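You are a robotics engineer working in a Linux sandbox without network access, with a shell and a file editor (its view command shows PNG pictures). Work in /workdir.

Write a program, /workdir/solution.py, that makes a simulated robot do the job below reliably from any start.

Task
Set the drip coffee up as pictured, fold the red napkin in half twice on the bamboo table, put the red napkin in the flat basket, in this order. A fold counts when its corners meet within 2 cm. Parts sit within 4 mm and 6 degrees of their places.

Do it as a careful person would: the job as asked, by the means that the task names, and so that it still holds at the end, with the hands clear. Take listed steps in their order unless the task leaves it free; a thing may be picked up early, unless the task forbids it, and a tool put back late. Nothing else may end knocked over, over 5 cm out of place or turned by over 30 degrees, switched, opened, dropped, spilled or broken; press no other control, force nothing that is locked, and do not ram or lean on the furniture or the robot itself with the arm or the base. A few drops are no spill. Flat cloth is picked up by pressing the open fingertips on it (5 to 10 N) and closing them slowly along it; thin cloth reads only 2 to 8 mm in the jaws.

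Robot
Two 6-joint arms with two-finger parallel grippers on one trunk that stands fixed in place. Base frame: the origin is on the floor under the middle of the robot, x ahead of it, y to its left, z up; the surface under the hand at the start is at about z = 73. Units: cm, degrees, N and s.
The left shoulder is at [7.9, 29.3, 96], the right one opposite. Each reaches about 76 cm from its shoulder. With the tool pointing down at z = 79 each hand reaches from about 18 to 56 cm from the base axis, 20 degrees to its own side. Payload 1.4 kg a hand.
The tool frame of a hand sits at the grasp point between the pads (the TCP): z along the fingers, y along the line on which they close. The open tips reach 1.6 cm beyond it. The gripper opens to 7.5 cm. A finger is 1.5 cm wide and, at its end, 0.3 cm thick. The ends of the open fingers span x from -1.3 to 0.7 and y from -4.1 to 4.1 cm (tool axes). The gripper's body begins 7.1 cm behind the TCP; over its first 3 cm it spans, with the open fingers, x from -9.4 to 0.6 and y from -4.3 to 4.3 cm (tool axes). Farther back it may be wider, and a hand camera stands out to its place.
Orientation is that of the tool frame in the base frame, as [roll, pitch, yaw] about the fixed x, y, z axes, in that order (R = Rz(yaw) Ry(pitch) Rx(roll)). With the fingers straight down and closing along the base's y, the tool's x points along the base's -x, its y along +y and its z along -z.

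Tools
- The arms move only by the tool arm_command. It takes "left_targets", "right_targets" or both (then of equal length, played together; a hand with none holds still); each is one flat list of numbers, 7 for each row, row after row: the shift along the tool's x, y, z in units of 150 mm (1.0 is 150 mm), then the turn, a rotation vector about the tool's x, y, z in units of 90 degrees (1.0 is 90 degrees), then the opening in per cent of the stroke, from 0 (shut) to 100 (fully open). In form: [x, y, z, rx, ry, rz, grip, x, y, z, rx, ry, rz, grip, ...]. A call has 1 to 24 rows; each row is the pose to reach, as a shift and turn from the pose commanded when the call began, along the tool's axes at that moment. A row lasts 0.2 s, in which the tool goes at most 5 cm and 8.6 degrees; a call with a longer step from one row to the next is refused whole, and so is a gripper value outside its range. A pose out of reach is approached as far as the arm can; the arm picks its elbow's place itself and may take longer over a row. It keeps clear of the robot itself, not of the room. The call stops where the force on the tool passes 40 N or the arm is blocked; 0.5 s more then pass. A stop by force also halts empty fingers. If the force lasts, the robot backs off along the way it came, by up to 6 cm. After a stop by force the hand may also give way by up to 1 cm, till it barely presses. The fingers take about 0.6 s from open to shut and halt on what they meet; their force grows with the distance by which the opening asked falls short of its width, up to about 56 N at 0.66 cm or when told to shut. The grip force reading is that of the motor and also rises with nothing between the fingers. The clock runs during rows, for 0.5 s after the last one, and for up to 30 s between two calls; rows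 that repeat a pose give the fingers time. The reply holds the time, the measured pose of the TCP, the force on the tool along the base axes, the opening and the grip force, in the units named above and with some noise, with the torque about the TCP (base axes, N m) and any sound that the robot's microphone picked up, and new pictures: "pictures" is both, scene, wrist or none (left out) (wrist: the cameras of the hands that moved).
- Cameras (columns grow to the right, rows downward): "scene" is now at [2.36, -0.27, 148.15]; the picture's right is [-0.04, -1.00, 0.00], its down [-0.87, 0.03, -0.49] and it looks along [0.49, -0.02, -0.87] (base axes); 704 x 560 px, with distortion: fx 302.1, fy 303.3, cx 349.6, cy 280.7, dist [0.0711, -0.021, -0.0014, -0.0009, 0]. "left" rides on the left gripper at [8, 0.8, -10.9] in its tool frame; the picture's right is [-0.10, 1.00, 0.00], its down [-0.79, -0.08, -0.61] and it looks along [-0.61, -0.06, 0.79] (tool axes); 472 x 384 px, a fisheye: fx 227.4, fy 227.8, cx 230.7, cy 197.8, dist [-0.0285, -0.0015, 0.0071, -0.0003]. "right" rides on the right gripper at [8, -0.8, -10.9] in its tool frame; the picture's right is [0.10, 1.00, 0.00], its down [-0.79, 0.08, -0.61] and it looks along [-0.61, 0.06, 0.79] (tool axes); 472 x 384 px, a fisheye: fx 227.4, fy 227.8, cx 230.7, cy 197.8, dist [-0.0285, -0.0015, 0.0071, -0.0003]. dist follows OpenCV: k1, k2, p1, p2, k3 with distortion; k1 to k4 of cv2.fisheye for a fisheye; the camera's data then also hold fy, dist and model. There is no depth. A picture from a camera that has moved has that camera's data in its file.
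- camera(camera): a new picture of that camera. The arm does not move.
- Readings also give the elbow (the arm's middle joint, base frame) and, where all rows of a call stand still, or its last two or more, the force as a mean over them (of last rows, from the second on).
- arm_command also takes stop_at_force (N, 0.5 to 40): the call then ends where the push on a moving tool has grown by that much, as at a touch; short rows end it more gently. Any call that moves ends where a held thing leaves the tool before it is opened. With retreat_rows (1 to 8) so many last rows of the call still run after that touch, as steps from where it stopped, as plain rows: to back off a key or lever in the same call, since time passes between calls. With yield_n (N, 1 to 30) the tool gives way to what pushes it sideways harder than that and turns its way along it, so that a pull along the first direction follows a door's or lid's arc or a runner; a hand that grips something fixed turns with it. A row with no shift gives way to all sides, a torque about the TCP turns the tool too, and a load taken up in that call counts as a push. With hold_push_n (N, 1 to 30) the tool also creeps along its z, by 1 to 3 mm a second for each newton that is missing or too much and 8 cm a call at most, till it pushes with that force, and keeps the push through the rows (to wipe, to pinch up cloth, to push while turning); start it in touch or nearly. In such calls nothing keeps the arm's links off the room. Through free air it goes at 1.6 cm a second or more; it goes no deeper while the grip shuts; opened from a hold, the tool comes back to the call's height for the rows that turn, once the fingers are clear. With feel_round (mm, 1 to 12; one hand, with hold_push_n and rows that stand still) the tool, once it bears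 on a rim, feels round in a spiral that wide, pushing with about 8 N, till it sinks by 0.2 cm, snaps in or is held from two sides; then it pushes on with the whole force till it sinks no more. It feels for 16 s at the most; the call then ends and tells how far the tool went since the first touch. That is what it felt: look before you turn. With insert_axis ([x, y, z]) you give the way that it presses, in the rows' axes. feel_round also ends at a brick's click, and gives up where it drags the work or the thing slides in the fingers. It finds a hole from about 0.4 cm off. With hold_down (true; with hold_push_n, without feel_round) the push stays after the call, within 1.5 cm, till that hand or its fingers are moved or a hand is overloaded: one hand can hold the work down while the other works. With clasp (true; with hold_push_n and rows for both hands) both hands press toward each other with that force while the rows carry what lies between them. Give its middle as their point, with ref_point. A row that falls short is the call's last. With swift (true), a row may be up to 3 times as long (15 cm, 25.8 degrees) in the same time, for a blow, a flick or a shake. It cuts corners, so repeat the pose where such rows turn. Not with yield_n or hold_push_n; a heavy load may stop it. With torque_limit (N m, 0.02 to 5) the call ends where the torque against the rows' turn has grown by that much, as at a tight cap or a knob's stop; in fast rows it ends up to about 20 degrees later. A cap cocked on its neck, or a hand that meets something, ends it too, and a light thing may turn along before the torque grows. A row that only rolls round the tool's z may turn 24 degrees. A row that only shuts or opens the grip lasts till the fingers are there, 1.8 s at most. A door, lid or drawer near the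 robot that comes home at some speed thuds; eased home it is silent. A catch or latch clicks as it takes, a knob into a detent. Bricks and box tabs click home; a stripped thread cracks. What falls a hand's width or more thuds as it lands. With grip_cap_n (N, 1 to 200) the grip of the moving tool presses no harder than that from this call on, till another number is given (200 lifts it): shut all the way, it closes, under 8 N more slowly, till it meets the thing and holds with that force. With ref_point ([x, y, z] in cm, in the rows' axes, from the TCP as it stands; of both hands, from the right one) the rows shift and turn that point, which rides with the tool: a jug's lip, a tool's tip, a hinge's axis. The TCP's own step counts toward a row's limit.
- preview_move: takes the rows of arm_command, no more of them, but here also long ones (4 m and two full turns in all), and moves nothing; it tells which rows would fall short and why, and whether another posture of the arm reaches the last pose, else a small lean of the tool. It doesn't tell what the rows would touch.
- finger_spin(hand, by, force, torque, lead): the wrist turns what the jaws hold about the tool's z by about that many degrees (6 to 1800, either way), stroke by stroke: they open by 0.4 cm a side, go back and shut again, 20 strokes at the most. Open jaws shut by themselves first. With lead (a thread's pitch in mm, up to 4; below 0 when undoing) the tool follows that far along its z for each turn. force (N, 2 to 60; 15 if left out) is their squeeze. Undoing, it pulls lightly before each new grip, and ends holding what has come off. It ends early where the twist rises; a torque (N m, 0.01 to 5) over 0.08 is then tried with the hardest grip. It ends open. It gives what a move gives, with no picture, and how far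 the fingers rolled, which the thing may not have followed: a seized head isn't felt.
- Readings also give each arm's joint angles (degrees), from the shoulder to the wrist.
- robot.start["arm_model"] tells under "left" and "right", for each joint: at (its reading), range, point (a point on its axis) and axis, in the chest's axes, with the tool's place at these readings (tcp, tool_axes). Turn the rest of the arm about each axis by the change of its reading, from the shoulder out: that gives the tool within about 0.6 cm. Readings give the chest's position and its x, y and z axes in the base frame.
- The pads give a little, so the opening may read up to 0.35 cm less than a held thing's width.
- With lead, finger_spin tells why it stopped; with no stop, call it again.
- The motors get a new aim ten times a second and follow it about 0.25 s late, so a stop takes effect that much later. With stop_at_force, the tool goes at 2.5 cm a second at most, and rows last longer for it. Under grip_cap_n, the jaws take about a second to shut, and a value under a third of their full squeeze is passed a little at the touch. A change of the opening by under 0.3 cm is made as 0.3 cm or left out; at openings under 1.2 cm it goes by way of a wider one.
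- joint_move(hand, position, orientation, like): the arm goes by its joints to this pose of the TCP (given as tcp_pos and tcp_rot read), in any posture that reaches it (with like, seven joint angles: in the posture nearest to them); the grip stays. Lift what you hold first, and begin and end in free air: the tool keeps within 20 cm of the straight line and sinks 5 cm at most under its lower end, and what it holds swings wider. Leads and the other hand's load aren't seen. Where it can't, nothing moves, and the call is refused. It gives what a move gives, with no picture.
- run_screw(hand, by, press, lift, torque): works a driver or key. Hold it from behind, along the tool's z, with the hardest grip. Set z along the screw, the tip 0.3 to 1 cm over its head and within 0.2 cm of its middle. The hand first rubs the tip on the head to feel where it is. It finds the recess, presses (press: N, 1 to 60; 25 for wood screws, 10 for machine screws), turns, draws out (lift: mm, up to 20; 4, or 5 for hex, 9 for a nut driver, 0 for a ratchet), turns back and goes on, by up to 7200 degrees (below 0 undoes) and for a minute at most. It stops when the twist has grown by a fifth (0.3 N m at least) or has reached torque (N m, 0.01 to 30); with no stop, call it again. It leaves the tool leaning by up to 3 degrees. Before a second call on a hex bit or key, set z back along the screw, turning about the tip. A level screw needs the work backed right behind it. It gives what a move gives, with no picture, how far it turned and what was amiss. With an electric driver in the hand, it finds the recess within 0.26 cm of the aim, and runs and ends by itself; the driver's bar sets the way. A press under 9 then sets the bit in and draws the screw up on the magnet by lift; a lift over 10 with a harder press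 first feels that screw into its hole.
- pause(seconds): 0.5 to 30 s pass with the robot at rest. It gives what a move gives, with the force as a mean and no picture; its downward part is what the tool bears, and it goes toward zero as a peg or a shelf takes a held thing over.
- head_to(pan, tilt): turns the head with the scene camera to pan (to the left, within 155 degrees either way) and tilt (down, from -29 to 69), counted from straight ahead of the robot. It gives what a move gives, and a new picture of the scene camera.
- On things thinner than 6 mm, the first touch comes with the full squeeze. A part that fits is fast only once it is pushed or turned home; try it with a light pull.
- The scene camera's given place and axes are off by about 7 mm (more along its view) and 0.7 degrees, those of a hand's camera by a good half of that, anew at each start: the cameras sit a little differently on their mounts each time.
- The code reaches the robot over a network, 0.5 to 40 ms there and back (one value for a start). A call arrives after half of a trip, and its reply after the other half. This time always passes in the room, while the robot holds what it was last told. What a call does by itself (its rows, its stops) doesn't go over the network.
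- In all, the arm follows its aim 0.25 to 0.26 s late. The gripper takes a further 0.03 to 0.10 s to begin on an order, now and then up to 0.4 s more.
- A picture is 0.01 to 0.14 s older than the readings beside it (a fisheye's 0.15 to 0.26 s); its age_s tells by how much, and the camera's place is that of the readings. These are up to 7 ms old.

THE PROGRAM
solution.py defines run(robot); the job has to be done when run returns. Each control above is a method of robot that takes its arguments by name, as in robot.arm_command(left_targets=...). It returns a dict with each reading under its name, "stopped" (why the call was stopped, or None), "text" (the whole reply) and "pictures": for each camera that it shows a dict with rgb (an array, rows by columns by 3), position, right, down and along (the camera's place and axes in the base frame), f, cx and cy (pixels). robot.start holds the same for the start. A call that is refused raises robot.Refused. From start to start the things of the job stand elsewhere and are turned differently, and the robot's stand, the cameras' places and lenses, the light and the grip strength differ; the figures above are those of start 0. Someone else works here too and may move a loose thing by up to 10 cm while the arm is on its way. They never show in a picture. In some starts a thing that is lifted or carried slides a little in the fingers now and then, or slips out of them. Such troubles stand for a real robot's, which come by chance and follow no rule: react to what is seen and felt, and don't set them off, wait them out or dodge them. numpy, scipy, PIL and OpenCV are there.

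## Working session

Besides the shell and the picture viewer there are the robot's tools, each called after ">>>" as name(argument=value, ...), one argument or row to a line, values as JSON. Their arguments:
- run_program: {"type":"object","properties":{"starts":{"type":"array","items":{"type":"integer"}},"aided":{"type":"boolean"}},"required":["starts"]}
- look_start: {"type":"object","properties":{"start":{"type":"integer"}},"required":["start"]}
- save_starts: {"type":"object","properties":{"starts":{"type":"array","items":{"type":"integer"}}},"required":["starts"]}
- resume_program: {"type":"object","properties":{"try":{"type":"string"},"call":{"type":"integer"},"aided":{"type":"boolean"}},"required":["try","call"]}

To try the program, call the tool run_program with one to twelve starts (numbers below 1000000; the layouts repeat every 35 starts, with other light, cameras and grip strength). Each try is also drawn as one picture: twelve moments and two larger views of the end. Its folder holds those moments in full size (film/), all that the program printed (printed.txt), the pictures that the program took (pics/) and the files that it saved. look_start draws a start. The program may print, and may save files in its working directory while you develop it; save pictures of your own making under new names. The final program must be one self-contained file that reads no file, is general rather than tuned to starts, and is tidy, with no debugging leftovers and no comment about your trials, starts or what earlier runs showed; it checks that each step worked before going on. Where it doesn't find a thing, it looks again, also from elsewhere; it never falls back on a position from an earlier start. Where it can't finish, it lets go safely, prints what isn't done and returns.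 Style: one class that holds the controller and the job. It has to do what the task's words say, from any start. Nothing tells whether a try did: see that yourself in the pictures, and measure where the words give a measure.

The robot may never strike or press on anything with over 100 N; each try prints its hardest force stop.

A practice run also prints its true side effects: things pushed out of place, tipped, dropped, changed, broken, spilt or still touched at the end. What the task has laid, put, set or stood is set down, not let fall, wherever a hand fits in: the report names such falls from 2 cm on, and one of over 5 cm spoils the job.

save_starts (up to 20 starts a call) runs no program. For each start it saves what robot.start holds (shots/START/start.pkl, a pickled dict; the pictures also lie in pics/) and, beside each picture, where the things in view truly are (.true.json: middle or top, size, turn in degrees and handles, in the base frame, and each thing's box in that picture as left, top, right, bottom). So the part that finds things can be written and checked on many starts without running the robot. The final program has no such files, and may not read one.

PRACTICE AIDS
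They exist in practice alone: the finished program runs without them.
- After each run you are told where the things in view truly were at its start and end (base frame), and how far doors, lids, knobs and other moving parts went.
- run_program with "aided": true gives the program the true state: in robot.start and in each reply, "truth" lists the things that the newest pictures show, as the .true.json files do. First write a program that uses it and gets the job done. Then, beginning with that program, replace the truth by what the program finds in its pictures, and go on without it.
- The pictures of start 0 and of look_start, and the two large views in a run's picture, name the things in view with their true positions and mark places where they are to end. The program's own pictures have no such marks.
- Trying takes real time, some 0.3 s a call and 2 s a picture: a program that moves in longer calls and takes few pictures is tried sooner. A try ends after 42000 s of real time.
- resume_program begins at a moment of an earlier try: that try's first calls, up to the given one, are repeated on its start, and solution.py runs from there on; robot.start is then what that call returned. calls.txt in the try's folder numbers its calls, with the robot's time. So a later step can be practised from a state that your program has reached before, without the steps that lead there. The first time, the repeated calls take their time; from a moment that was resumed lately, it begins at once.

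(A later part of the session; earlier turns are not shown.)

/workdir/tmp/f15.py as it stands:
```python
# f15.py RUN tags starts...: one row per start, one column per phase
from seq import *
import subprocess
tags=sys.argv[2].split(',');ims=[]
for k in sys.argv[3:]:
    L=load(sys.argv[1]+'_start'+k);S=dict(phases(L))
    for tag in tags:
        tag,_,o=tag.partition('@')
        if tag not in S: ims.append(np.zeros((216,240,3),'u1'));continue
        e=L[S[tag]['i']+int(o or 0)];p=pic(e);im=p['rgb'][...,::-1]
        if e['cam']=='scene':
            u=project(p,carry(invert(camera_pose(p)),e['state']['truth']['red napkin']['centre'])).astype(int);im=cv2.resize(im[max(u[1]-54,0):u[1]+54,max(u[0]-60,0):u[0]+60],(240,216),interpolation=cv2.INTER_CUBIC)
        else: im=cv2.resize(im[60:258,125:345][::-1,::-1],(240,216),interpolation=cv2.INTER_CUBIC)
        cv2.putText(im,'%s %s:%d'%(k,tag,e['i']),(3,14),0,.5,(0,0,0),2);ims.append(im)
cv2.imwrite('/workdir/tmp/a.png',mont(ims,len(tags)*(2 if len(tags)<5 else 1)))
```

>>> run_program(
  starts=[961,954,952,966,946,957,950,951,962,947,969,968],
  aided=true,
)

```text
start 961: the program ran to its end; ended at 221 s after 98 calls; force stops 0; side effects: none; picture: runs/045_start961/film.png
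truly, at the start (base frame, cm): coffee server middle [65.5, -25.1, 73.9], turned -95.0 degrees; small tumbler middle [51.8, -15.2, 76.9], turned -100.0 degrees; phin cup middle [40.6, -23.3, 76.0], turned -71.0 degrees; phin press middle [42.4, -13.0, 75.0], turned -108.0 degrees; phin lid middle [52.6, -23.5, 74.5], turned -93.0 degrees; milk pot middle [42.4, -32.9, 75.3], turned -93.0 degrees; small tea cup middle [50.5, -31.2, 75.1], turned -96.0 degrees; red napkin middle [55.5, 7.2, 73.0], its own corners [[40.9, 24.0, 73.1], [38.9, -6.2, 73.1], [69.2, -8.8, 73.1], [71.2, 21.3, 73.1]], 100% lying open; bamboo table top [70.0, 21.5, 73.0], turned -90.0 degrees; guest basket top [54.5, -48.0, 73.4], turned -83.0 degrees; flat basket middle [54.5, -48.0, 74.2], turned -83.0 degrees
truly, at the end (base frame, cm): coffee server middle [65.5, -25.1, 73.9], turned -95.0 degrees; small tumbler middle [51.7, -15.2, 76.9], turned -99.0 degrees; phin cup middle [40.6, -23.3, 76.0], turned -71.0 degrees; phin press middle [42.4, -13.0, 75.0], turned -108.0 degrees; phin lid middle [52.6, -23.5, 74.5], turned -93.0 degrees; milk pot middle [42.4, -32.9, 75.3], turned -93.0 degrees; small tea cup middle [50.5, -31.2, 75.1], turned -96.0 degrees; red napkin middle [47.5, 2.7, 73.5], its own corners [[53.2, 11.0, 73.1], [54.4, 10.6, 74.0], [53.3, 10.6, 73.9], [52.6, 10.5, 73.1]], 28% lying open; bamboo table top [70.0, 21.5, 73.0], turned -90.0 degrees; guest basket top [54.5, -48.0, 73.4], turned -83.0 degrees; flat basket middle [54.5, -48.0, 74.2], turned -83.0 degrees

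start 954: the program ran to its end; ended at 174 s after 77 calls; force stops 0; side effects: guest napkin is still touched; picture: runs/045_start954/film.png
truly, at the start (base frame, cm): coffee server middle [64.5, -24.0, 73.9], turned -90.0 degrees; small tumbler middle [50.0, -13.8, 76.9], turned -97.0 degrees; phin cup middle [43.4, -23.8, 76.0], turned -170.0 degrees; phin press middle [40.1, -12.7, 75.0], turned -91.0 degrees; phin lid middle [52.5, -22.0, 74.5], turned -80.0 degrees; milk pot middle [40.1, -34.0, 75.3], turned -90.0 degrees; small tea cup middle [51.0, -32.2, 75.1], turned -83.0 degrees; red napkin middle [53.2, 6.3, 73.0], its own corners [[39.0, 23.4, 73.1], [36.3, -6.7, 73.1], [66.5, -10.1, 73.1], [69.2, 20.0, 73.1]], 100% lying open; bamboo table top [70.0, 21.5, 73.0], turned -90.0 degrees; guest basket top [54.0, -48.4, 73.4], turned -94.0 degrees; flat basket middle [54.0, -48.4, 74.2], turned -94.0 degrees
truly, at the end (base frame, cm): coffee server middle [64.5, -24.0, 73.9], turned -90.0 degrees; small tumbler middle [50.0, -13.8, 76.9], turned -97.0 degrees; phin cup middle [43.4, -23.8, 76.0], turned -170.0 degrees; phin press middle [40.1, -12.7, 75.0], turned -91.0 degrees; phin lid middle [52.5, -22.0, 74.5], turned -80.0 degrees; red napkin middle [48.5, 4.1, 73.7], its own corners [[59.7, 14.8, 73.6], [37.9, 7.6, 75.2], [38.0, 7.6, 74.6], [60.5, 14.5, 73.1]], 45% lying open; bamboo table top [70.0, 21.5, 73.0], turned -90.0 degrees; flat basket middle [54.0, -48.4, 74.2], turned -94.0 degrees

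start 952: the program ran to its end; ended at 250 s after 107 calls; force stops 0; side effects: none; picture: runs/045_start952/film.png
truly, at the start (base frame, cm): coffee server middle [51.9, -24.5, 73.9], turned -72.0 degrees; small tumbler middle [37.8, -15.2, 76.9], turned -92.0 degrees; phin cup middle [28.8, -23.8, 76.0], turned -84.0 degrees; phin press middle [27.2, -12.2, 75.0], turned -81.0 degrees; phin lid middle [37.8, -23.9, 74.5], turned -89.0 degrees; milk pot middle [26.5, -32.3, 75.3], turned -83.0 degrees; small tea cup middle [36.4, -32.7, 75.1], turned -111.0 degrees; red napkin middle [37.5, 6.6, 73.0], its own corners [[22.8, 23.2, 73.1], [21.0, -7.0, 73.1], [51.3, -9.3, 73.1], [53.0, 20.9, 73.1]], 100% lying open; bamboo table top [55.0, 21.5, 73.0], turned -90.0 degrees; guest basket top [35.7, -47.6, 73.4], turned -91.0 degrees; flat basket middle [35.7, -47.6, 74.2], turned -91.0 degrees
truly, at the end (base frame, cm): coffee server middle [51.9, -24.5, 73.9], turned -72.0 degrees; small tumbler middle [37.8, -15.2, 76.9], turned -92.0 degrees; phin cup middle [28.8, -23.8, 76.0], turned -84.0 degrees; phin press middle [27.2, -12.2, 75.0], turned -81.0 degrees; phin lid middle [37.8, -23.9, 74.5], turned -89.0 degrees; milk pot middle [26.5, -32.3, 75.3], turned -83.0 degrees; small tea cup middle [36.4, -32.7, 75.1], turned -111.0 degrees; red napkin middle [40.8, 2.9, 73.6], its own corners [[46.3, 11.1, 73.1], [45.5, 11.6, 74.8], [45.0, 11.6, 74.4], [46.1, 10.4, 73.1]], 28% lying open; bamboo table top [55.0, 21.5, 73.0], turned -90.0 degrees; guest basket top [35.7, -47.6, 73.4], turned -91.0 degrees; flat basket middle [35.7, -47.6, 74.2], turned -91.0 degrees; teal t-shirt middle [46.6, 50.5, 73.2], its own corners (two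 of the hem, then the upper outer ends) [[24.7, 32.3, 73.2], [22.3, 65.5, 73.2], [56.3, 76.5, 73.3], [59.8, 26.2, 73.3]], the middle of its top edge [66.8, 52.0, 73.2], 100% lying open

start 966: the program ran to its end; ended at 225 s after 101 calls; force stops 0; side effects: none; picture: runs/045_start966/film.png
truly, at the start (base frame, cm): coffee server middle [59.7, -15.0, 73.9], turned -89.0 degrees; small tumbler middle [47.1, -10.2, 76.9], turned -113.0 degrees; phin cup middle [37.8, -18.5, 76.0], turned -93.0 degrees; phin press middle [36.2, -9.0, 75.0], turned 55.0 degrees; phin lid middle [47.8, -19.0, 74.5], turned -90.0 degrees; milk pot middle [37.2, -26.2, 75.3], turned -87.0 degrees; small tea cup middle [44.1, -26.6, 75.1], turned 98.0 degrees; red napkin middle [47.5, 12.2, 73.0], its own corners [[31.3, 27.3, 73.1], [32.4, -2.9, 73.1], [62.8, -2.3, 73.1], [61.6, 27.9, 73.1]], 100% lying open; bamboo table top [65.0, 26.5, 73.0], turned -90.0 degrees; guest basket top [47.9, -42.0, 73.4], turned -85.0 degrees; flat basket middle [47.9, -42.0, 74.2], turned -85.0 degrees
truly, at the end (base frame, cm): coffee server middle [59.7, -15.0, 73.9], turned -89.0 degrees; small tumbler middle [47.1, -10.2, 76.9], turned -113.0 degrees; phin cup middle [37.8, -18.5, 76.0], turned -93.0 degrees; phin press middle [36.2, -9.0, 75.0], turned 55.0 degrees; phin lid middle [47.8, -19.0, 74.5], turned -90.0 degrees; milk pot middle [37.2, -26.2, 75.3], turned -87.0 degrees; small tea cup middle [44.1, -26.6, 75.1], turned 98.0 degrees; red napkin middle [42.5, 6.3, 73.6], its own corners [[47.4, 14.8, 73.2], [44.9, 12.8, 74.1], [45.9, 12.7, 77.8], [46.5, 14.6, 73.1]], 27% lying open; bamboo table top [65.0, 26.5, 73.0], turned -90.0 degrees;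 guest basket top [47.9, -42.0, 73.4], turned -85.0 degrees; flat basket middle [47.9, -42.0, 74.2], turned -85.0 degrees

start 946: the program ran to its end; ended at 215 s after 92 calls; force stops 0; side effects: none; picture: runs/045_start946/film.png
truly, at the start (base frame, cm): coffee server middle [61.7, -20.1, 73.9], turned -80.0 degrees; small tumbler middle [44.4, -10.0, 76.9], turned -99.0 degrees; phin cup middle [39.4, -19.6, 76.0], turned -87.0 degrees; phin press middle [34.0, -7.3, 75.0], turned -93.0 degrees; phin lid middle [48.2, -19.2, 74.5], turned -87.0 degrees; milk pot middle [39.4, -28.5, 75.3], turned -84.0 degrees; small tea cup middle [48.8, -27.9, 75.1], turned -84.0 degrees; red napkin middle [52.0, 11.3, 73.0], its own corners [[34.8, 25.3, 73.1], [38.0, -4.8, 73.1], [68.2, -2.1, 73.1], [65.0, 27.9, 73.1]], 100% lying open; bamboo table top [65.0, 26.5, 73.0], turned -90.0 degrees; guest basket top [48.1, -43.2, 73.4], turned -91.0 degrees; flat basket middle [48.1, -43.2, 74.2], turned -91.0 degrees
truly, at the end (base frame, cm): coffee server middle [61.7, -20.1, 73.9], turned -80.0 degrees; small tumbler middle [44.4, -10.0, 76.9], turned -99.0 degrees; phin cup middle [39.4, -19.6, 76.0], turned -87.0 degrees; phin press middle [34.0, -7.3, 75.0], turned -93.0 degrees; phin lid middle [48.2, -19.2, 74.5], turned -87.0 degrees; milk pot middle [39.4, -28.5, 75.3], turned -84.0 degrees; small tea cup middle [48.8, -27.9, 75.1], turned -84.0 degrees; red napkin middle [41.6, 4.0, 73.4], its own corners [[47.5, 12.6, 73.1], [48.2, 12.5, 74.1], [48.3, 10.1, 73.6], [46.6, 11.6, 73.1]], 28% lying open; bamboo table top [65.0, 26.5, 73.0], turned -90.0 degrees; guest basket top [48.1, -43.2, 73.4], turned -91.0 degrees; flat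 basket middle [48.1, -43.2, 74.2], turned -91.0 degrees; teal t-shirt middle [56.6, 55.5, 73.2], its own corners (two of the hem, then the upper outer ends) [[34.7, 37.3, 73.2], [32.3, 70.5, 73.2], [66.3, 81.5, 73.3], [69.8, 31.2, 73.3]], the middle of its top edge [76.8, 57.0, 73.2], 100% lying open

start 957: the program ran to its end; ended at 216 s after 95 calls; force stops 0; side effects: none; picture: runs/045_start957/film.png
truly, at the start (base frame, cm): coffee server middle [61.4, -17.6, 73.9], turned -85.0 degrees; small tumbler middle [43.5, -9.9, 76.9], turned 165.0 degrees; phin cup middle [38.9, -18.8, 76.0], turned 0.0 degrees; phin press middle [32.5, -11.2, 75.0], turned -7.0 degrees; phin lid middle [47.8, -19.0, 74.5], turned -90.0 degrees; milk pot middle [34.2, -27.9, 75.3], turned 20.0 degrees; small tea cup middle [43.3, -27.2, 75.1], turned -78.0 degrees; red napkin middle [48.7, 11.4, 73.0], its own corners [[33.3, 27.4, 73.1], [32.8, -2.9, 73.1], [63.2, -3.9, 73.1], [63.6, 26.3, 73.1]], 100% lying open; bamboo table top [65.0, 26.5, 73.0], turned -90.0 degrees; guest basket top [46.0, -42.3, 73.4], turned -90.0 degrees; flat basket middle [46.0, -42.3, 74.2], turned -90.0 degrees
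truly, at the end (base frame, cm): coffee server middle [61.4, -17.6, 73.9], turned -85.0 degrees; small tumbler middle [43.5, -9.9, 76.9], turned 165.0 degrees; phin cup middle [38.9, -18.8, 76.0], turned 0.0 degrees; phin press middle [32.5, -11.2, 75.0], turned -7.0 degrees; phin lid middle [47.8, -19.0, 74.5], turned -90.0 degrees; milk pot middle [34.2, -27.9, 75.3], turned 20.0 degrees; small tea cup middle [43.3, -27.2, 75.1], turned -78.0 degrees; red napkin middle [41.7, 9.3, 73.6], its own corners [[46.9, 17.8, 73.2], [47.1, 17.8, 74.2], [45.7, 17.7, 74.6], [46.3, 17.3, 73.1]], 28% lying open; bamboo table top [65.0, 26.5, 73.0], turned -90.0 degrees; guest basket top [46.0, -42.3, 73.4], turned -90.0 degrees; flat basket middle [46.0, -42.3, 74.2], turned -90.0 degrees

start 950: the program ran to its end; ended at 214 s after 94 calls; force stops 0; side effects: none; picture: runs/045_start950/film.png
truly, at the start (base frame, cm): coffee server middle [70.4, -15.0, 73.9], turned -79.0 degrees; small tumbler middle [54.8, -11.6, 76.9], turned -92.0 degrees; phin cup middle [43.2, -18.0, 76.0], turned -87.0 degrees; phin press middle [45.3, -9.4, 75.0], turned -117.0 degrees; phin lid middle [54.1, -19.1, 74.5], turned -86.0 degrees; milk pot middle [44.5, -27.0, 75.3], turned -18.0 degrees; small tea cup middle [57.6, -26.6, 75.1], turned -100.0 degrees; red napkin middle [58.6, 12.3, 73.0], its own corners [[43.5, 28.6, 73.1], [42.5, -1.7, 73.1], [72.8, -3.3, 73.1], [73.8, 26.9, 73.1]], 100% lying open; bamboo table top [70.0, 26.5, 73.0], turned -90.0 degrees; guest basket top [53.5, -42.6, 73.4], turned -90.0 degrees; flat basket middle [53.5, -42.6, 74.2], turned -90.0 degrees
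truly, at the end (base frame, cm): coffee server middle [70.4, -15.0, 73.9], turned -79.0 degrees; small tumbler middle [56.5, -11.7, 76.9], turned -95.0 degrees; phin cup middle [43.2, -18.0, 76.0], turned -87.0 degrees; phin press middle [45.3, -9.4, 75.0], turned -117.0 degrees; phin lid middle [54.1, -19.1, 74.5], turned -86.0 degrees; milk pot middle [44.5, -27.0, 75.3], turned -18.0 degrees; small tea cup middle [57.6, -26.6, 75.1], turned -100.0 degrees; red napkin middle [46.6, 7.6, 73.5], its own corners [[51.3, 16.1, 73.1], [52.2, 16.6, 73.5], [50.9, 16.4, 74.4], [50.8, 15.8, 73.1]], 28% lying open; bamboo table top [70.0, 26.5, 73.0], turned -90.0 degrees; guest basket top [53.5, -42.6, 73.4], turned -90.0 degrees; flat basket middle [53.5, -42.6, 74.2], turned -90.0 degrees

start 951: the program ran to its end; ended at 222 s after 97 calls; force stops 0; side effects: none; picture: runs/045_start951/film.png
truly, at the start (base frame, cm): coffee server middle [56.1, -22.8, 73.9], turned -94.0 degrees; small tumbler middle [38.5, -13.8, 76.9], turned -152.0 degrees; phin cup middle [31.0, -23.6, 76.0], turned -172.0 degrees; phin press middle [29.7, -13.2, 75.0], turned -174.0 degrees; phin lid middle [42.5, -23.5, 74.5], turned -86.0 degrees; milk pot middle [33.9, -31.6, 75.3], turned -95.0 degrees; small tea cup middle [42.5, -32.3, 75.1], turned -91.0 degrees; red napkin middle [45.2, 7.6, 73.0], its own corners [[29.3, 23.1, 73.1], [29.8, -7.2, 73.1], [60.2, -7.3, 73.1], [59.6, 23.0, 73.1]], 100% lying open; bamboo table top [60.0, 21.5, 73.0], turned -90.0 degrees; guest basket top [42.6, -47.4, 73.4], turned -85.0 degrees; flat basket middle [42.6, -47.4, 74.2], turned -85.0 degrees
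truly, at the end (base frame, cm): coffee server middle [56.1, -22.8, 73.9], turned -94.0 degrees; small tumbler middle [38.5, -13.8, 76.9], turned -152.0 degrees; phin cup middle [31.0, -23.6, 76.0], turned -172.0 degrees; phin press middle [29.7, -13.2, 75.0], turned -174.0 degrees; phin lid middle [42.5, -23.5, 74.5], turned -86.0 degrees; milk pot middle [33.9, -31.6, 75.3], turned -95.0 degrees; small tea cup middle [42.5, -32.3, 75.1], turned -91.0 degrees; red napkin middle [38.3, 5.0, 73.5], its own corners [[44.5, 13.6, 73.1], [40.2, 14.4, 73.8], [40.9, 13.7, 74.1], [42.1, 14.4, 73.1]], 28% lying open; bamboo table top [60.0, 21.5, 73.0], turned -90.0 degrees; guest basket top [42.6, -47.4, 73.4], turned -85.0 degrees; flat basket middle [42.6, -47.4, 74.2], turned -85.0 degrees; teal t-shirt middle [51.6, 50.5, 73.2], its own corners (two of the hem, then the upper outer ends) [[29.7, 32.3, 73.2], [27.3, 65.5, 73.2], [61.3, 76.5, 73.3], [64.8, 26.2, 73.3]], the middle of its top edge [71.8, 52.0, 73.2], 100% lying open

start 962: the program ran to its end; ended at 219 s after 97 calls; force stops 0; side effects: none; picture: runs/045_start962/film.png
truly, at the start (base frame, cm): coffee server middle [66.1, -21.6, 73.9], turned -89.0 degrees; small tumbler middle [53.3, -10.6, 76.9], turned -97.0 degrees; phin cup middle [44.3, -19.0, 76.0], turned -88.0 degrees; phin press middle [45.0, -9.6, 75.0], turned -95.0 degrees; phin lid middle [53.7, -19.7, 74.5], turned -90.0 degrees; milk pot middle [41.7, -27.5, 75.3], turned -43.0 degrees; small tea cup middle [49.3, -27.1, 75.1], turned -98.0 degrees; red napkin middle [55.1, 10.9, 73.0], its own corners [[39.6, 26.8, 73.1], [39.3, -3.5, 73.1], [69.7, -4.3, 73.1], [69.9, 25.9, 73.1]], 100% lying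 open; bamboo table top [70.0, 26.5, 73.0], turned -90.0 degrees; guest basket top [51.1, -42.9, 73.4], turned -86.0 degrees; flat basket middle [51.1, -42.9, 74.2], turned -86.0 degrees
truly, at the end (base frame, cm): coffee server middle [66.1, -21.6, 73.9], turned -89.0 degrees; small tumbler middle [53.3, -10.6, 76.9], turned -96.0 degrees; phin cup middle [44.3, -19.0, 76.0], turned -88.0 degrees; phin press middle [45.0, -9.6, 75.0], turned -95.0 degrees; phin lid middle [53.7, -19.7, 74.5], turned -90.0 degrees; milk pot middle [41.7, -27.5, 75.3], turned -43.0 degrees; small tea cup middle [49.3, -27.1, 75.1], turned -98.0 degrees; red napkin middle [46.8, 5.8, 73.5], its own corners [[52.1, 14.4, 73.1], [51.2, 13.4, 74.8], [49.2, 14.1, 75.0], [52.2, 14.1, 73.1]], 27% lying open; bamboo table top [70.0, 26.5, 73.0], turned -90.0 degrees; guest basket top [51.1, -42.9, 73.4], turned -86.0 degrees; flat basket middle [51.1, -42.9, 74.2], turned -86.0 degrees

start 947: the program ran to its end; ended at 255 s after 119 calls; force stops 0; side effects: none; picture: runs/045_start947/film.png
truly, at the start (base frame, cm): coffee server middle [61.3, -5.0, 73.9], turned -93.0 degrees; small tumbler middle [43.8, 0.7, 76.9], turned -10.0 degrees; phin cup middle [38.0, -8.7, 76.0], turned -90.0 degrees; phin press middle [35.6, 1.7, 75.0], turned 104.0 degrees; phin lid middle [46.1, -8.8, 74.5], turned -90.0 degrees; milk pot middle [36.4, -16.2, 75.3], turned -86.0 degrees; small tea cup middle [43.9, -16.3, 75.1], turned -89.0 degrees; red napkin middle [46.4, 21.7, 73.0], its own corners [[31.4, 38.1, 73.1], [30.1, 7.9, 73.1], [60.4, 6.0, 73.1], [61.7, 36.2, 73.1]], 100% lying open; bamboo table top [65.0, 36.5, 73.0], turned -90.0 degrees; guest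 basket top [45.3, -32.7, 73.4], turned -99.0 degrees; flat basket middle [45.3, -32.7, 74.2], turned -99.0 degrees
truly, at the end (base frame, cm): coffee server middle [61.3, -5.0, 73.9], turned -93.0 degrees; small tumbler middle [43.8, 0.6, 76.9], turned -10.0 degrees; phin cup middle [38.0, -8.7, 76.0], turned -90.0 degrees; phin press middle [35.6, 1.7, 75.0], turned 104.0 degrees; phin lid middle [46.1, -8.8, 74.5], turned -90.0 degrees; milk pot middle [36.4, -16.2, 75.3], turned -86.0 degrees; small tea cup middle [43.9, -16.3, 75.1], turned -89.0 degrees; red napkin middle [41.3, 11.9, 73.6], its own corners [[46.0, 20.6, 73.1], [45.2, 21.1, 74.6], [46.4, 19.2, 74.9], [46.1, 20.2, 73.1]], 26% lying open; bamboo table top [65.0, 36.5, 73.0], turned -90.0 degrees; guest basket top [45.3, -32.7, 73.4], turned -99.0 degrees; flat basket middle [45.3, -32.7, 74.2], turned -99.0 degrees

start 969: the program ran to its end; ended at 227 s after 102 calls; force stops 0; side effects: none; picture: runs/045_start969/film.png
truly, at the start (base frame, cm): coffee server middle [66.7, -19.1, 73.9], turned -71.0 degrees; small tumbler middle [49.9, -10.5, 76.9], turned -77.0 degrees; phin cup middle [42.3, -23.3, 76.0], turned -22.0 degrees; phin press middle [41.0, -7.0, 75.0], turned 117.0 degrees; phin lid middle [52.0, -19.9, 74.5], turned -87.0 degrees; milk pot middle [43.3, -32.1, 75.3], turned 171.0 degrees; small tea cup middle [52.2, -26.9, 75.1], turned -88.0 degrees; red napkin middle [56.1, 10.9, 73.0], its own corners [[42.6, 28.5, 73.1], [38.7, -1.5, 73.1], [68.7, -6.0, 73.1], [72.6, 24.0, 73.1]], 100% lying open; bamboo table top [70.0, 26.5, 73.0], turned -90.0 degrees; guest basket top [58.1, -43.0, 73.4], turned -87.0 degrees; flat basket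 middle [58.1, -43.0, 74.2], turned -87.0 degrees
truly, at the end (base frame, cm): coffee server middle [66.7, -19.1, 73.9], turned -71.0 degrees; small tumbler middle [49.9, -10.5, 76.9], turned -77.0 degrees; phin cup middle [42.3, -23.3, 76.0], turned -22.0 degrees; phin press middle [41.0, -7.0, 75.0], turned 117.0 degrees; phin lid middle [52.0, -19.9, 74.5], turned -87.0 degrees; milk pot middle [43.3, -32.1, 75.3], turned 171.0 degrees; small tea cup middle [52.2, -26.9, 75.1], turned -88.0 degrees; red napkin middle [46.2, 3.0, 73.7], its own corners [[51.5, 12.3, 73.1], [51.0, 12.7, 74.2], [41.3, 2.1, 75.1], [51.7, 11.7, 73.1]], 26% lying open; bamboo table top [70.0, 26.5, 73.0], turned -90.0 degrees; guest basket top [58.1, -43.0, 73.4], turned -87.0 degrees

start 968: the program ran to its end; ended at 54 s after 26 calls; force stops 0; side effects: guest napkin is still touched; picture: runs/045_start968/film.png
truly, at the start (base frame, cm): coffee server middle [64.5, -23.6, 73.9], turned 3.0 degrees; small tumbler middle [50.1, -15.2, 76.9], turned -70.0 degrees; phin cup middle [39.2, -22.4, 76.0], turned -93.0 degrees; phin press middle [35.1, -14.2, 75.0], turned -88.0 degrees; phin lid middle [50.3, -24.1, 74.5], turned -83.0 degrees; milk pot middle [34.9, -33.9, 75.3], turned 174.0 degrees; small tea cup middle [44.4, -31.7, 75.1], turned -102.0 degrees; red napkin middle [48.0, 6.5, 73.0], its own corners [[32.0, 21.8, 73.1], [32.7, -8.4, 73.1], [63.1, -8.2, 73.1], [62.3, 22.0, 73.1]], 100% lying open; bamboo table top [65.0, 21.5, 73.0], turned -90.0 degrees; guest basket top [51.0, -47.1, 73.4], turned -87.0 degrees; flat basket middle [51.0, -47.1, 74.2], turned -87.0 degrees
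truly, at the end (base frame, cm): coffee server middle [64.5, -23.6, 73.9], turned 3.0 degrees; small tumbler middle [50.1, -15.2, 76.9], turned -70.0 degrees; phin cup middle [39.2, -22.4, 76.0], turned -93.0 degrees; phin press middle [35.1, -14.2, 75.0], turned -88.0 degrees; phin lid middle [50.3, -24.1, 74.5], turned -83.0 degrees; milk pot middle [34.9, -33.9, 75.3], turned 174.0 degrees; small tea cup middle [44.4, -31.7, 75.1], turned -102.0 degrees; red napkin middle [47.6, 6.9, 73.2], its own corners [[35.2, 21.8, 74.5], [32.5, -7.8, 73.6], [62.7, -7.7, 73.1], [61.6, 22.5, 73.1]], 100% lying open; bamboo table top [65.0, 21.5, 73.0], turned -90.0 degrees; teal t-shirt middle [56.6, 50.5, 73.2], its own corners (two of the hem, then the upper outer ends) [[34.7, 32.3, 73.2], [32.3, 65.5, 73.2], [66.3, 76.5, 73.3], [69.8, 26.2, 73.3]], the middle of its top edge [76.8, 52.0, 73.2], 100% lying open
```

```bash
cd /workdir/tmp; python3 seq.py 045 F1 pinl pinr opnl F2 | sed 's/{.*}//' | cut -c1-125
```

```text
946  ['                                              ^']
   F1  #30 a  9 0-3 -0.1,-0.4, 0.5 | 1-2  0.8,-1.1, 0.7
   pinl#42 a 10 0-3  0.2,-0.2, 0.2 | 1-2 -0.5,-0.1, 0.1
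   pinr#48 a  6 0-3  0.3,-0.1, 0.2 | 1-2 -0.5, 0.7, 0.2
   opnl#63 a  8 c0  1.0, 0.8, 0.0 | c1 -0.2,-0.6, 3.8 | c2  0.3,-1.8, 2.1 MAX 4.2 xy 2.6
   F2  #69 a  7 c0  1.0, 0.9, 0.0 | c1  1.7, 0.7, 1.0 | c2  1.5,-1.7, 0.5 MAX 2.7 xy 2.6
947  ['                                              ^']
   F1  #34 a  9 0-3 -0.2,-0.7, 0.3 | 1-2  0.4,-1.5, 0.1
   pinl#46 a 11 0-3 -0.0,-0.6, 0.5 | 1-2  1.6,-0.7, 2.0
   pinr#52 a 13 0-3 -0.0,-0.6, 0.5 | 1-2  2.9, 0.9, 1.4
   opnl#67 a 16 c0  0.1, 0.3, 0.0 | c1 -1.0, 1.0, 1.4 | c2 -2.4,-3.6, 4.3 MAX 6.3 xy 4.8
   F2  #73 a 16 c0  0.0, 0.4, 0.0 | c1 -0.6, 1.1, 1.5 | c2  0.0,-1.0, 1.8 MAX 2.3 xy 2.2
950  ['                                              ^']
   F1  #30 a  9 0-3  0.2,-0.9, 0.7 | 1-2  1.1,-1.0, 0.3
   pinl#42 a 10 0-3  0.4,-0.7, 0.2 | 1-2 -0.2,-0.6, 1.8
   pinr#48 a  8 0-3  0.4,-0.6, 0.2 | 1-2 -0.0, 0.6, 1.8
   opnl#63 a 20 c0  0.6,-0.1, 0.2 | c1 -0.9,-0.2, 4.0 | c2 -3.6, 0.4, 2.3 MAX 4.7 xy 4.2
   F2  #69 a 16 c0  0.6, 0.1, 0.0 | c1  1.6, 0.4, 0.4 | c2  0.3, 0.5, 1.3 MAX 1.7 xy 1.6
951  ['                                              ^']
   F1  #30 a 12 0-3  1.3,-2.9, 0.6 | 1-2  1.9,-0.6, 0.4
   pinl#42 a 15 0-3  1.4,-2.8, 0.6 | 1-2  0.2, 1.3,-0.4
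   pinr#48 a 12 0-3  1.4,-2.6, 0.6 | 1-2  0.0, 0.7,-1.0
   opnl#63 a 24 c0  1.9,-1.8, 0.1 | c1 -1.9, 0.7, 1.0 | c2 -2.5,-0.5, 1.7 MAX 4.9 xy 4.6
   F2  #69 a 23 c0  1.9,-1.7, 0.0 | c1 -1.7, 0.7, 0.7 | c2 -1.4,-0.2, 1.0 MAX 4.4 xy 4.4
952  ['                                              ^']
   F1  #36 a  6 0-3 -0.0,-0.4, 0.1 | 1-2  0.8,-1.2, 0.3
   pinl#48 a 11 0-3  0.2,-0.1, 0.1 | 1-2  0.0,-0.3,-0.3
   pinr#54 a 10 0-3  0.1,-0.2, 0.1 | 1-2 -0.1,-0.5, 0.0
   opnl#69 a 14 c0  0.3, 0.7, 0.0 | c1 -0.5, 1.3, 1.8 | c2 -0.8, 1.3, 1.5 MAX 2.3 xy 1.6
   F2  #75 a 14 c0  0.4, 0.6, 0.0 | c1 -0.3, 1.3, 1.7 | c2 -0.8, 1.4, 1.3 MAX 2.2 xy 1.6
954  ["the napkin's corner is not where it was", "d')"]
   F1  #36 a 12 0-3 -1.2, 0.4, 0.6 | 1-2  2.0,-2.1, 2.7
   pinl#48 a 19 0-3 -0.7, 0.5, 0.6 | 1-2 -0.1,-0.4, 0.5
957  ['                                              ^']
   F1  #30 a 10 0-3  0.3,-1.0, 0.6 | 1-2  0.6,-1.1, 0.4
   pinl#42 a  9 0-3  0.4,-0.7, 0.3 | 1-2 -0.2,-0.7, 1.4
   pinr#48 a  9 0-3  0.4,-0.7, 0.3 | 1-2 -0.2, 0.3, 1.5
   opnl#63 a 16 c0  0.8, 0.1, 0.2 | c1 -0.0,-0.5, 2.8 | c2 -1.1, 0.2, 2.4 MAX 2.9 xy 1.8
   F2  #69 a 15 c0  0.7, 0.3, 0.1 | c1  0.9, 0.3, 1.1 | c2 -0.5, 0.5, 1.5 MAX 1.8 xy 1.4
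961  ['                                              ^']
   F1  #30 a 10 0-3  0.1,-1.5, 0.4 | 1-2  1.1,-1.2, 0.1
   pinl#42 a 10 0-3  0.1,-1.1, 0.5 | 1-2 -0.2,-0.4, 0.3
   pinr#48 a  8 0-3  0.1,-1.0, 0.6 | 1-2 -0.5,-0.1, 0.0
   opnl#63 a 11 c0  0.7, 0.4, 0.0 | c1 -0.8,-1.4, 3.5 | c2 -0.7,-0.4, 2.7 MAX 4.2 xy 2.3
   F2  #69 a  9 c0  0.7, 0.4, 0.0 | c1  1.8,-0.2, 0.9 | c2  0.7,-0.0, 0.8 MAX 2.0 xy 1.8
962  ['                                              ^']
   F1  #30 a  9 0-3 -0.6,-0.9, 0.2 | 1-2  0.3,-2.1, 0.1
   pinl#42 a 10 0-3 -0.3,-1.0, 0.4 | 1-2 -0.1,-1.2, 0.5
   pinr#48 a 10 0-3 -0.3,-0.9, 0.4 | 1-2 -0.0,-0.7, 1.1
   opnl#63 a 17 c0  0.1, 0.3, 0.0 | c1 -1.2,-0.6, 1.9 | c2 -3.1, 0.7, 2.0 MAX 3.8 xy 3.2
   F2  #69 a 17 c0 -0.0, 0.3, 0.0 | c1 -1.2,-0.4, 1.7 | c2 -2.9, 0.9, 1.9 MAX 3.6 xy 3.0
966  ['                                              ^']
   F1  #30 a  7 0-3  0.4,-1.2, 0.3 | 1-2  0.9,-1.3, 0.3
   pinl#42 a  9 0-3  0.5,-1.1, 0.2 | 1-2  0.2, 0.5,-0.4
   pinr#48 a  8 0-3  0.6,-1.1, 0.2 | 1-2  0.0, 0.1,-0.7
   opnl#63 a 19 c0  0.9,-0.1, 0.1 | c1 -1.9,-0.2, 3.6 | c2 -2.3,-0.4, 3.2 MAX 4.5 xy 3.2
   F2  #69 a 19 c0  0.9,-0.1, 0.1 | c1 -2.1,-1.2, 1.0 | c2 -1.2,-1.6, 4.7 MAX 5.3 xy 3.2
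968  ['the fingers did not catch the napkin', "d')"]
969  ['                                              ^']
   F1  #30 a  8 0-3 -0.0,-0.7, 1.1 | 1-2  1.4,-1.1, 1.1
   pinl#42 a  9 0-3  0.2,-0.6, 0.3 | 1-2 -0.1,-0.6, 2.4
   pinr#48 a  7 0-3  0.2,-0.5, 0.2 | 1-2 -0.0, 0.6, 2.2
   opnl#63 a 22 c0  0.2, 0.0, 0.2 | c1 -0.7, 1.0, 2.7 | c2 -13.2,-4.9, 2.0 MAX 14.4 xy 14.3
   F2  #69 a 23 c0  0.1, 0.6, 0.0 | c1 -0.2, 1.2, 1.1 | c2 -13.3,-4.7, 2.0 MAX 14.6 xy 14.4
```

```bash
cd /workdir/tmp; python3 f15.py 045 pinl@-2,pinl@-1,pinl,opnl@-1,opnl,opnl@1,opnl@3,F2 946 947 951 962 966 969; grep -h "@ \|hem" ../runs/045_start968/out.txt ../runs/045_start954/out.txt | cut -c1-150
```

```text
    hem l 4 from [32.39 21.76] by [ 0.01 -0.56  0.  ]
    hem r 4 from [32.87 -8.48] by [0.13 0.09 0.  ]
    hem l 2.0 from [32.4 21.2] by [-0.  0.  0.]
    hem r 2.0 from [33.  -8.4] by [-0.  -0.2  0. ]
    hem l 1.5 from [32.4 21.2] by [-0.2  0.   0. ]
    hem r 1.5 from [33.  -8.6] by [-0.2 -0.   0. ]
@ level l -0.91 F9>1.2 r -1.13 F8>1.2
@ level l 0.88 F9>-0.7 r -0.84 F9>1.2
@ level l 1.03 F10>-0.7 r 0.89 F9>-0.7
@ level l -1.16 F10>0.4 r -1.02 F10>0.4
@ level l -1.04 F9>0.4 r -0.02 F9>0.0
@ level l 1.01 F10>-0.3 r -0.32 F8>0.4
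@ level l -0.14 F10>0.0 r 0.80 F10>-0.3
@ level l -0.07 F9>0.0 r 0.95 F9>-0.3
@ pressed l obs 9 miss [-0.02  0.01] z 0.06 roll 1.6 [-2.32 19.1   0.  ]
@ pressed r obs 9 miss [-0.04  0.09] z 0.01 roll -0.4 [-25.5   21.92   0.  ]
    hem l 4 from [40.66 24.44] by [-0.49 -1.93  0.  ]
    hem r 4 from [37.99 -5.68] by [-1.1  -0.36  0.  ]
    hem l 2.0 from [40.17 22.51] by [-0.06 -0.01  0.  ]
    hem r 2.0 from [36.89 -6.05] by [0.59 0.99 0.  ]
    hem l 1.5 from [40.12 22.5 ] by [-0.02 -0.13  0.  ]
    hem r 1.5 from [37.48 -5.06] by [-0.22 -0.19  0.  ]
@ level l -0.92 F8>1.2 r 0.03 F8>0.0
@ level l 0.16 F8>0.0 r -0.28 F8>0.0
@ pressed l obs 15 miss [-0.05  0.02] z 0.06 roll 1.3 [ 0. 24. -0.]
@ pressed r obs 15 miss [ 0.14 -0.05] z 0.04 roll 1.5 [ 0. 24.  0.]
    hem l 6 from [68.39 15.63] by None
    hem r 6 from [38.55 10.37] by [-0.19 -3.14  0.  ]
    hem l 6 from [68.2  12.49] by [-2.33  0.02  0.  ]
    hem r 3.0 from [38.36  7.23] by [-0.14 -0.03  0.  ]
    hem l 3.0 from [65.87 12.52] by [-0.02  0.57  0.  ]
    hem r 1.5 from [38.21  7.2 ] by [-0.16  0.11  0.  ]
    hem l 5 from [39.2  8.2] by [-1.17 -1.31  0.  ]
    hem l 2.5 from [38.03  6.89] by [-0.    0.27  0.  ]
    hem l 5 from [38.02  7.16] by [-2.88 -1.45  0.  ]
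    hem l 2.5 from [35.14  5.71] by [-0.14  0.35  0.  ]
    hem l 1.5 from [35.01  6.05] by [0.15 0.14 0.  ]
@ level l 1.22 F7>-1.2
@ level l 0.99 F9>-1.2
@ level l 0.68 F9>-1.2
@ level l 0.56 F10>-1.2
@ level l 0.56 F10>-1.2
@ level l 0.84 F9>-1.2
@ level l 0.37 F9>-0.0
@ pressed l obs 46 miss [-0.03 -0.  ] z -0.28 roll 3.4 [0. 6. 0.]
    hem r 5 from [42.2 -5.6] by None
    hem r 6 from [42.2 -5.6] by None
    hem r 6 from [42.2 -5.6] by None
```

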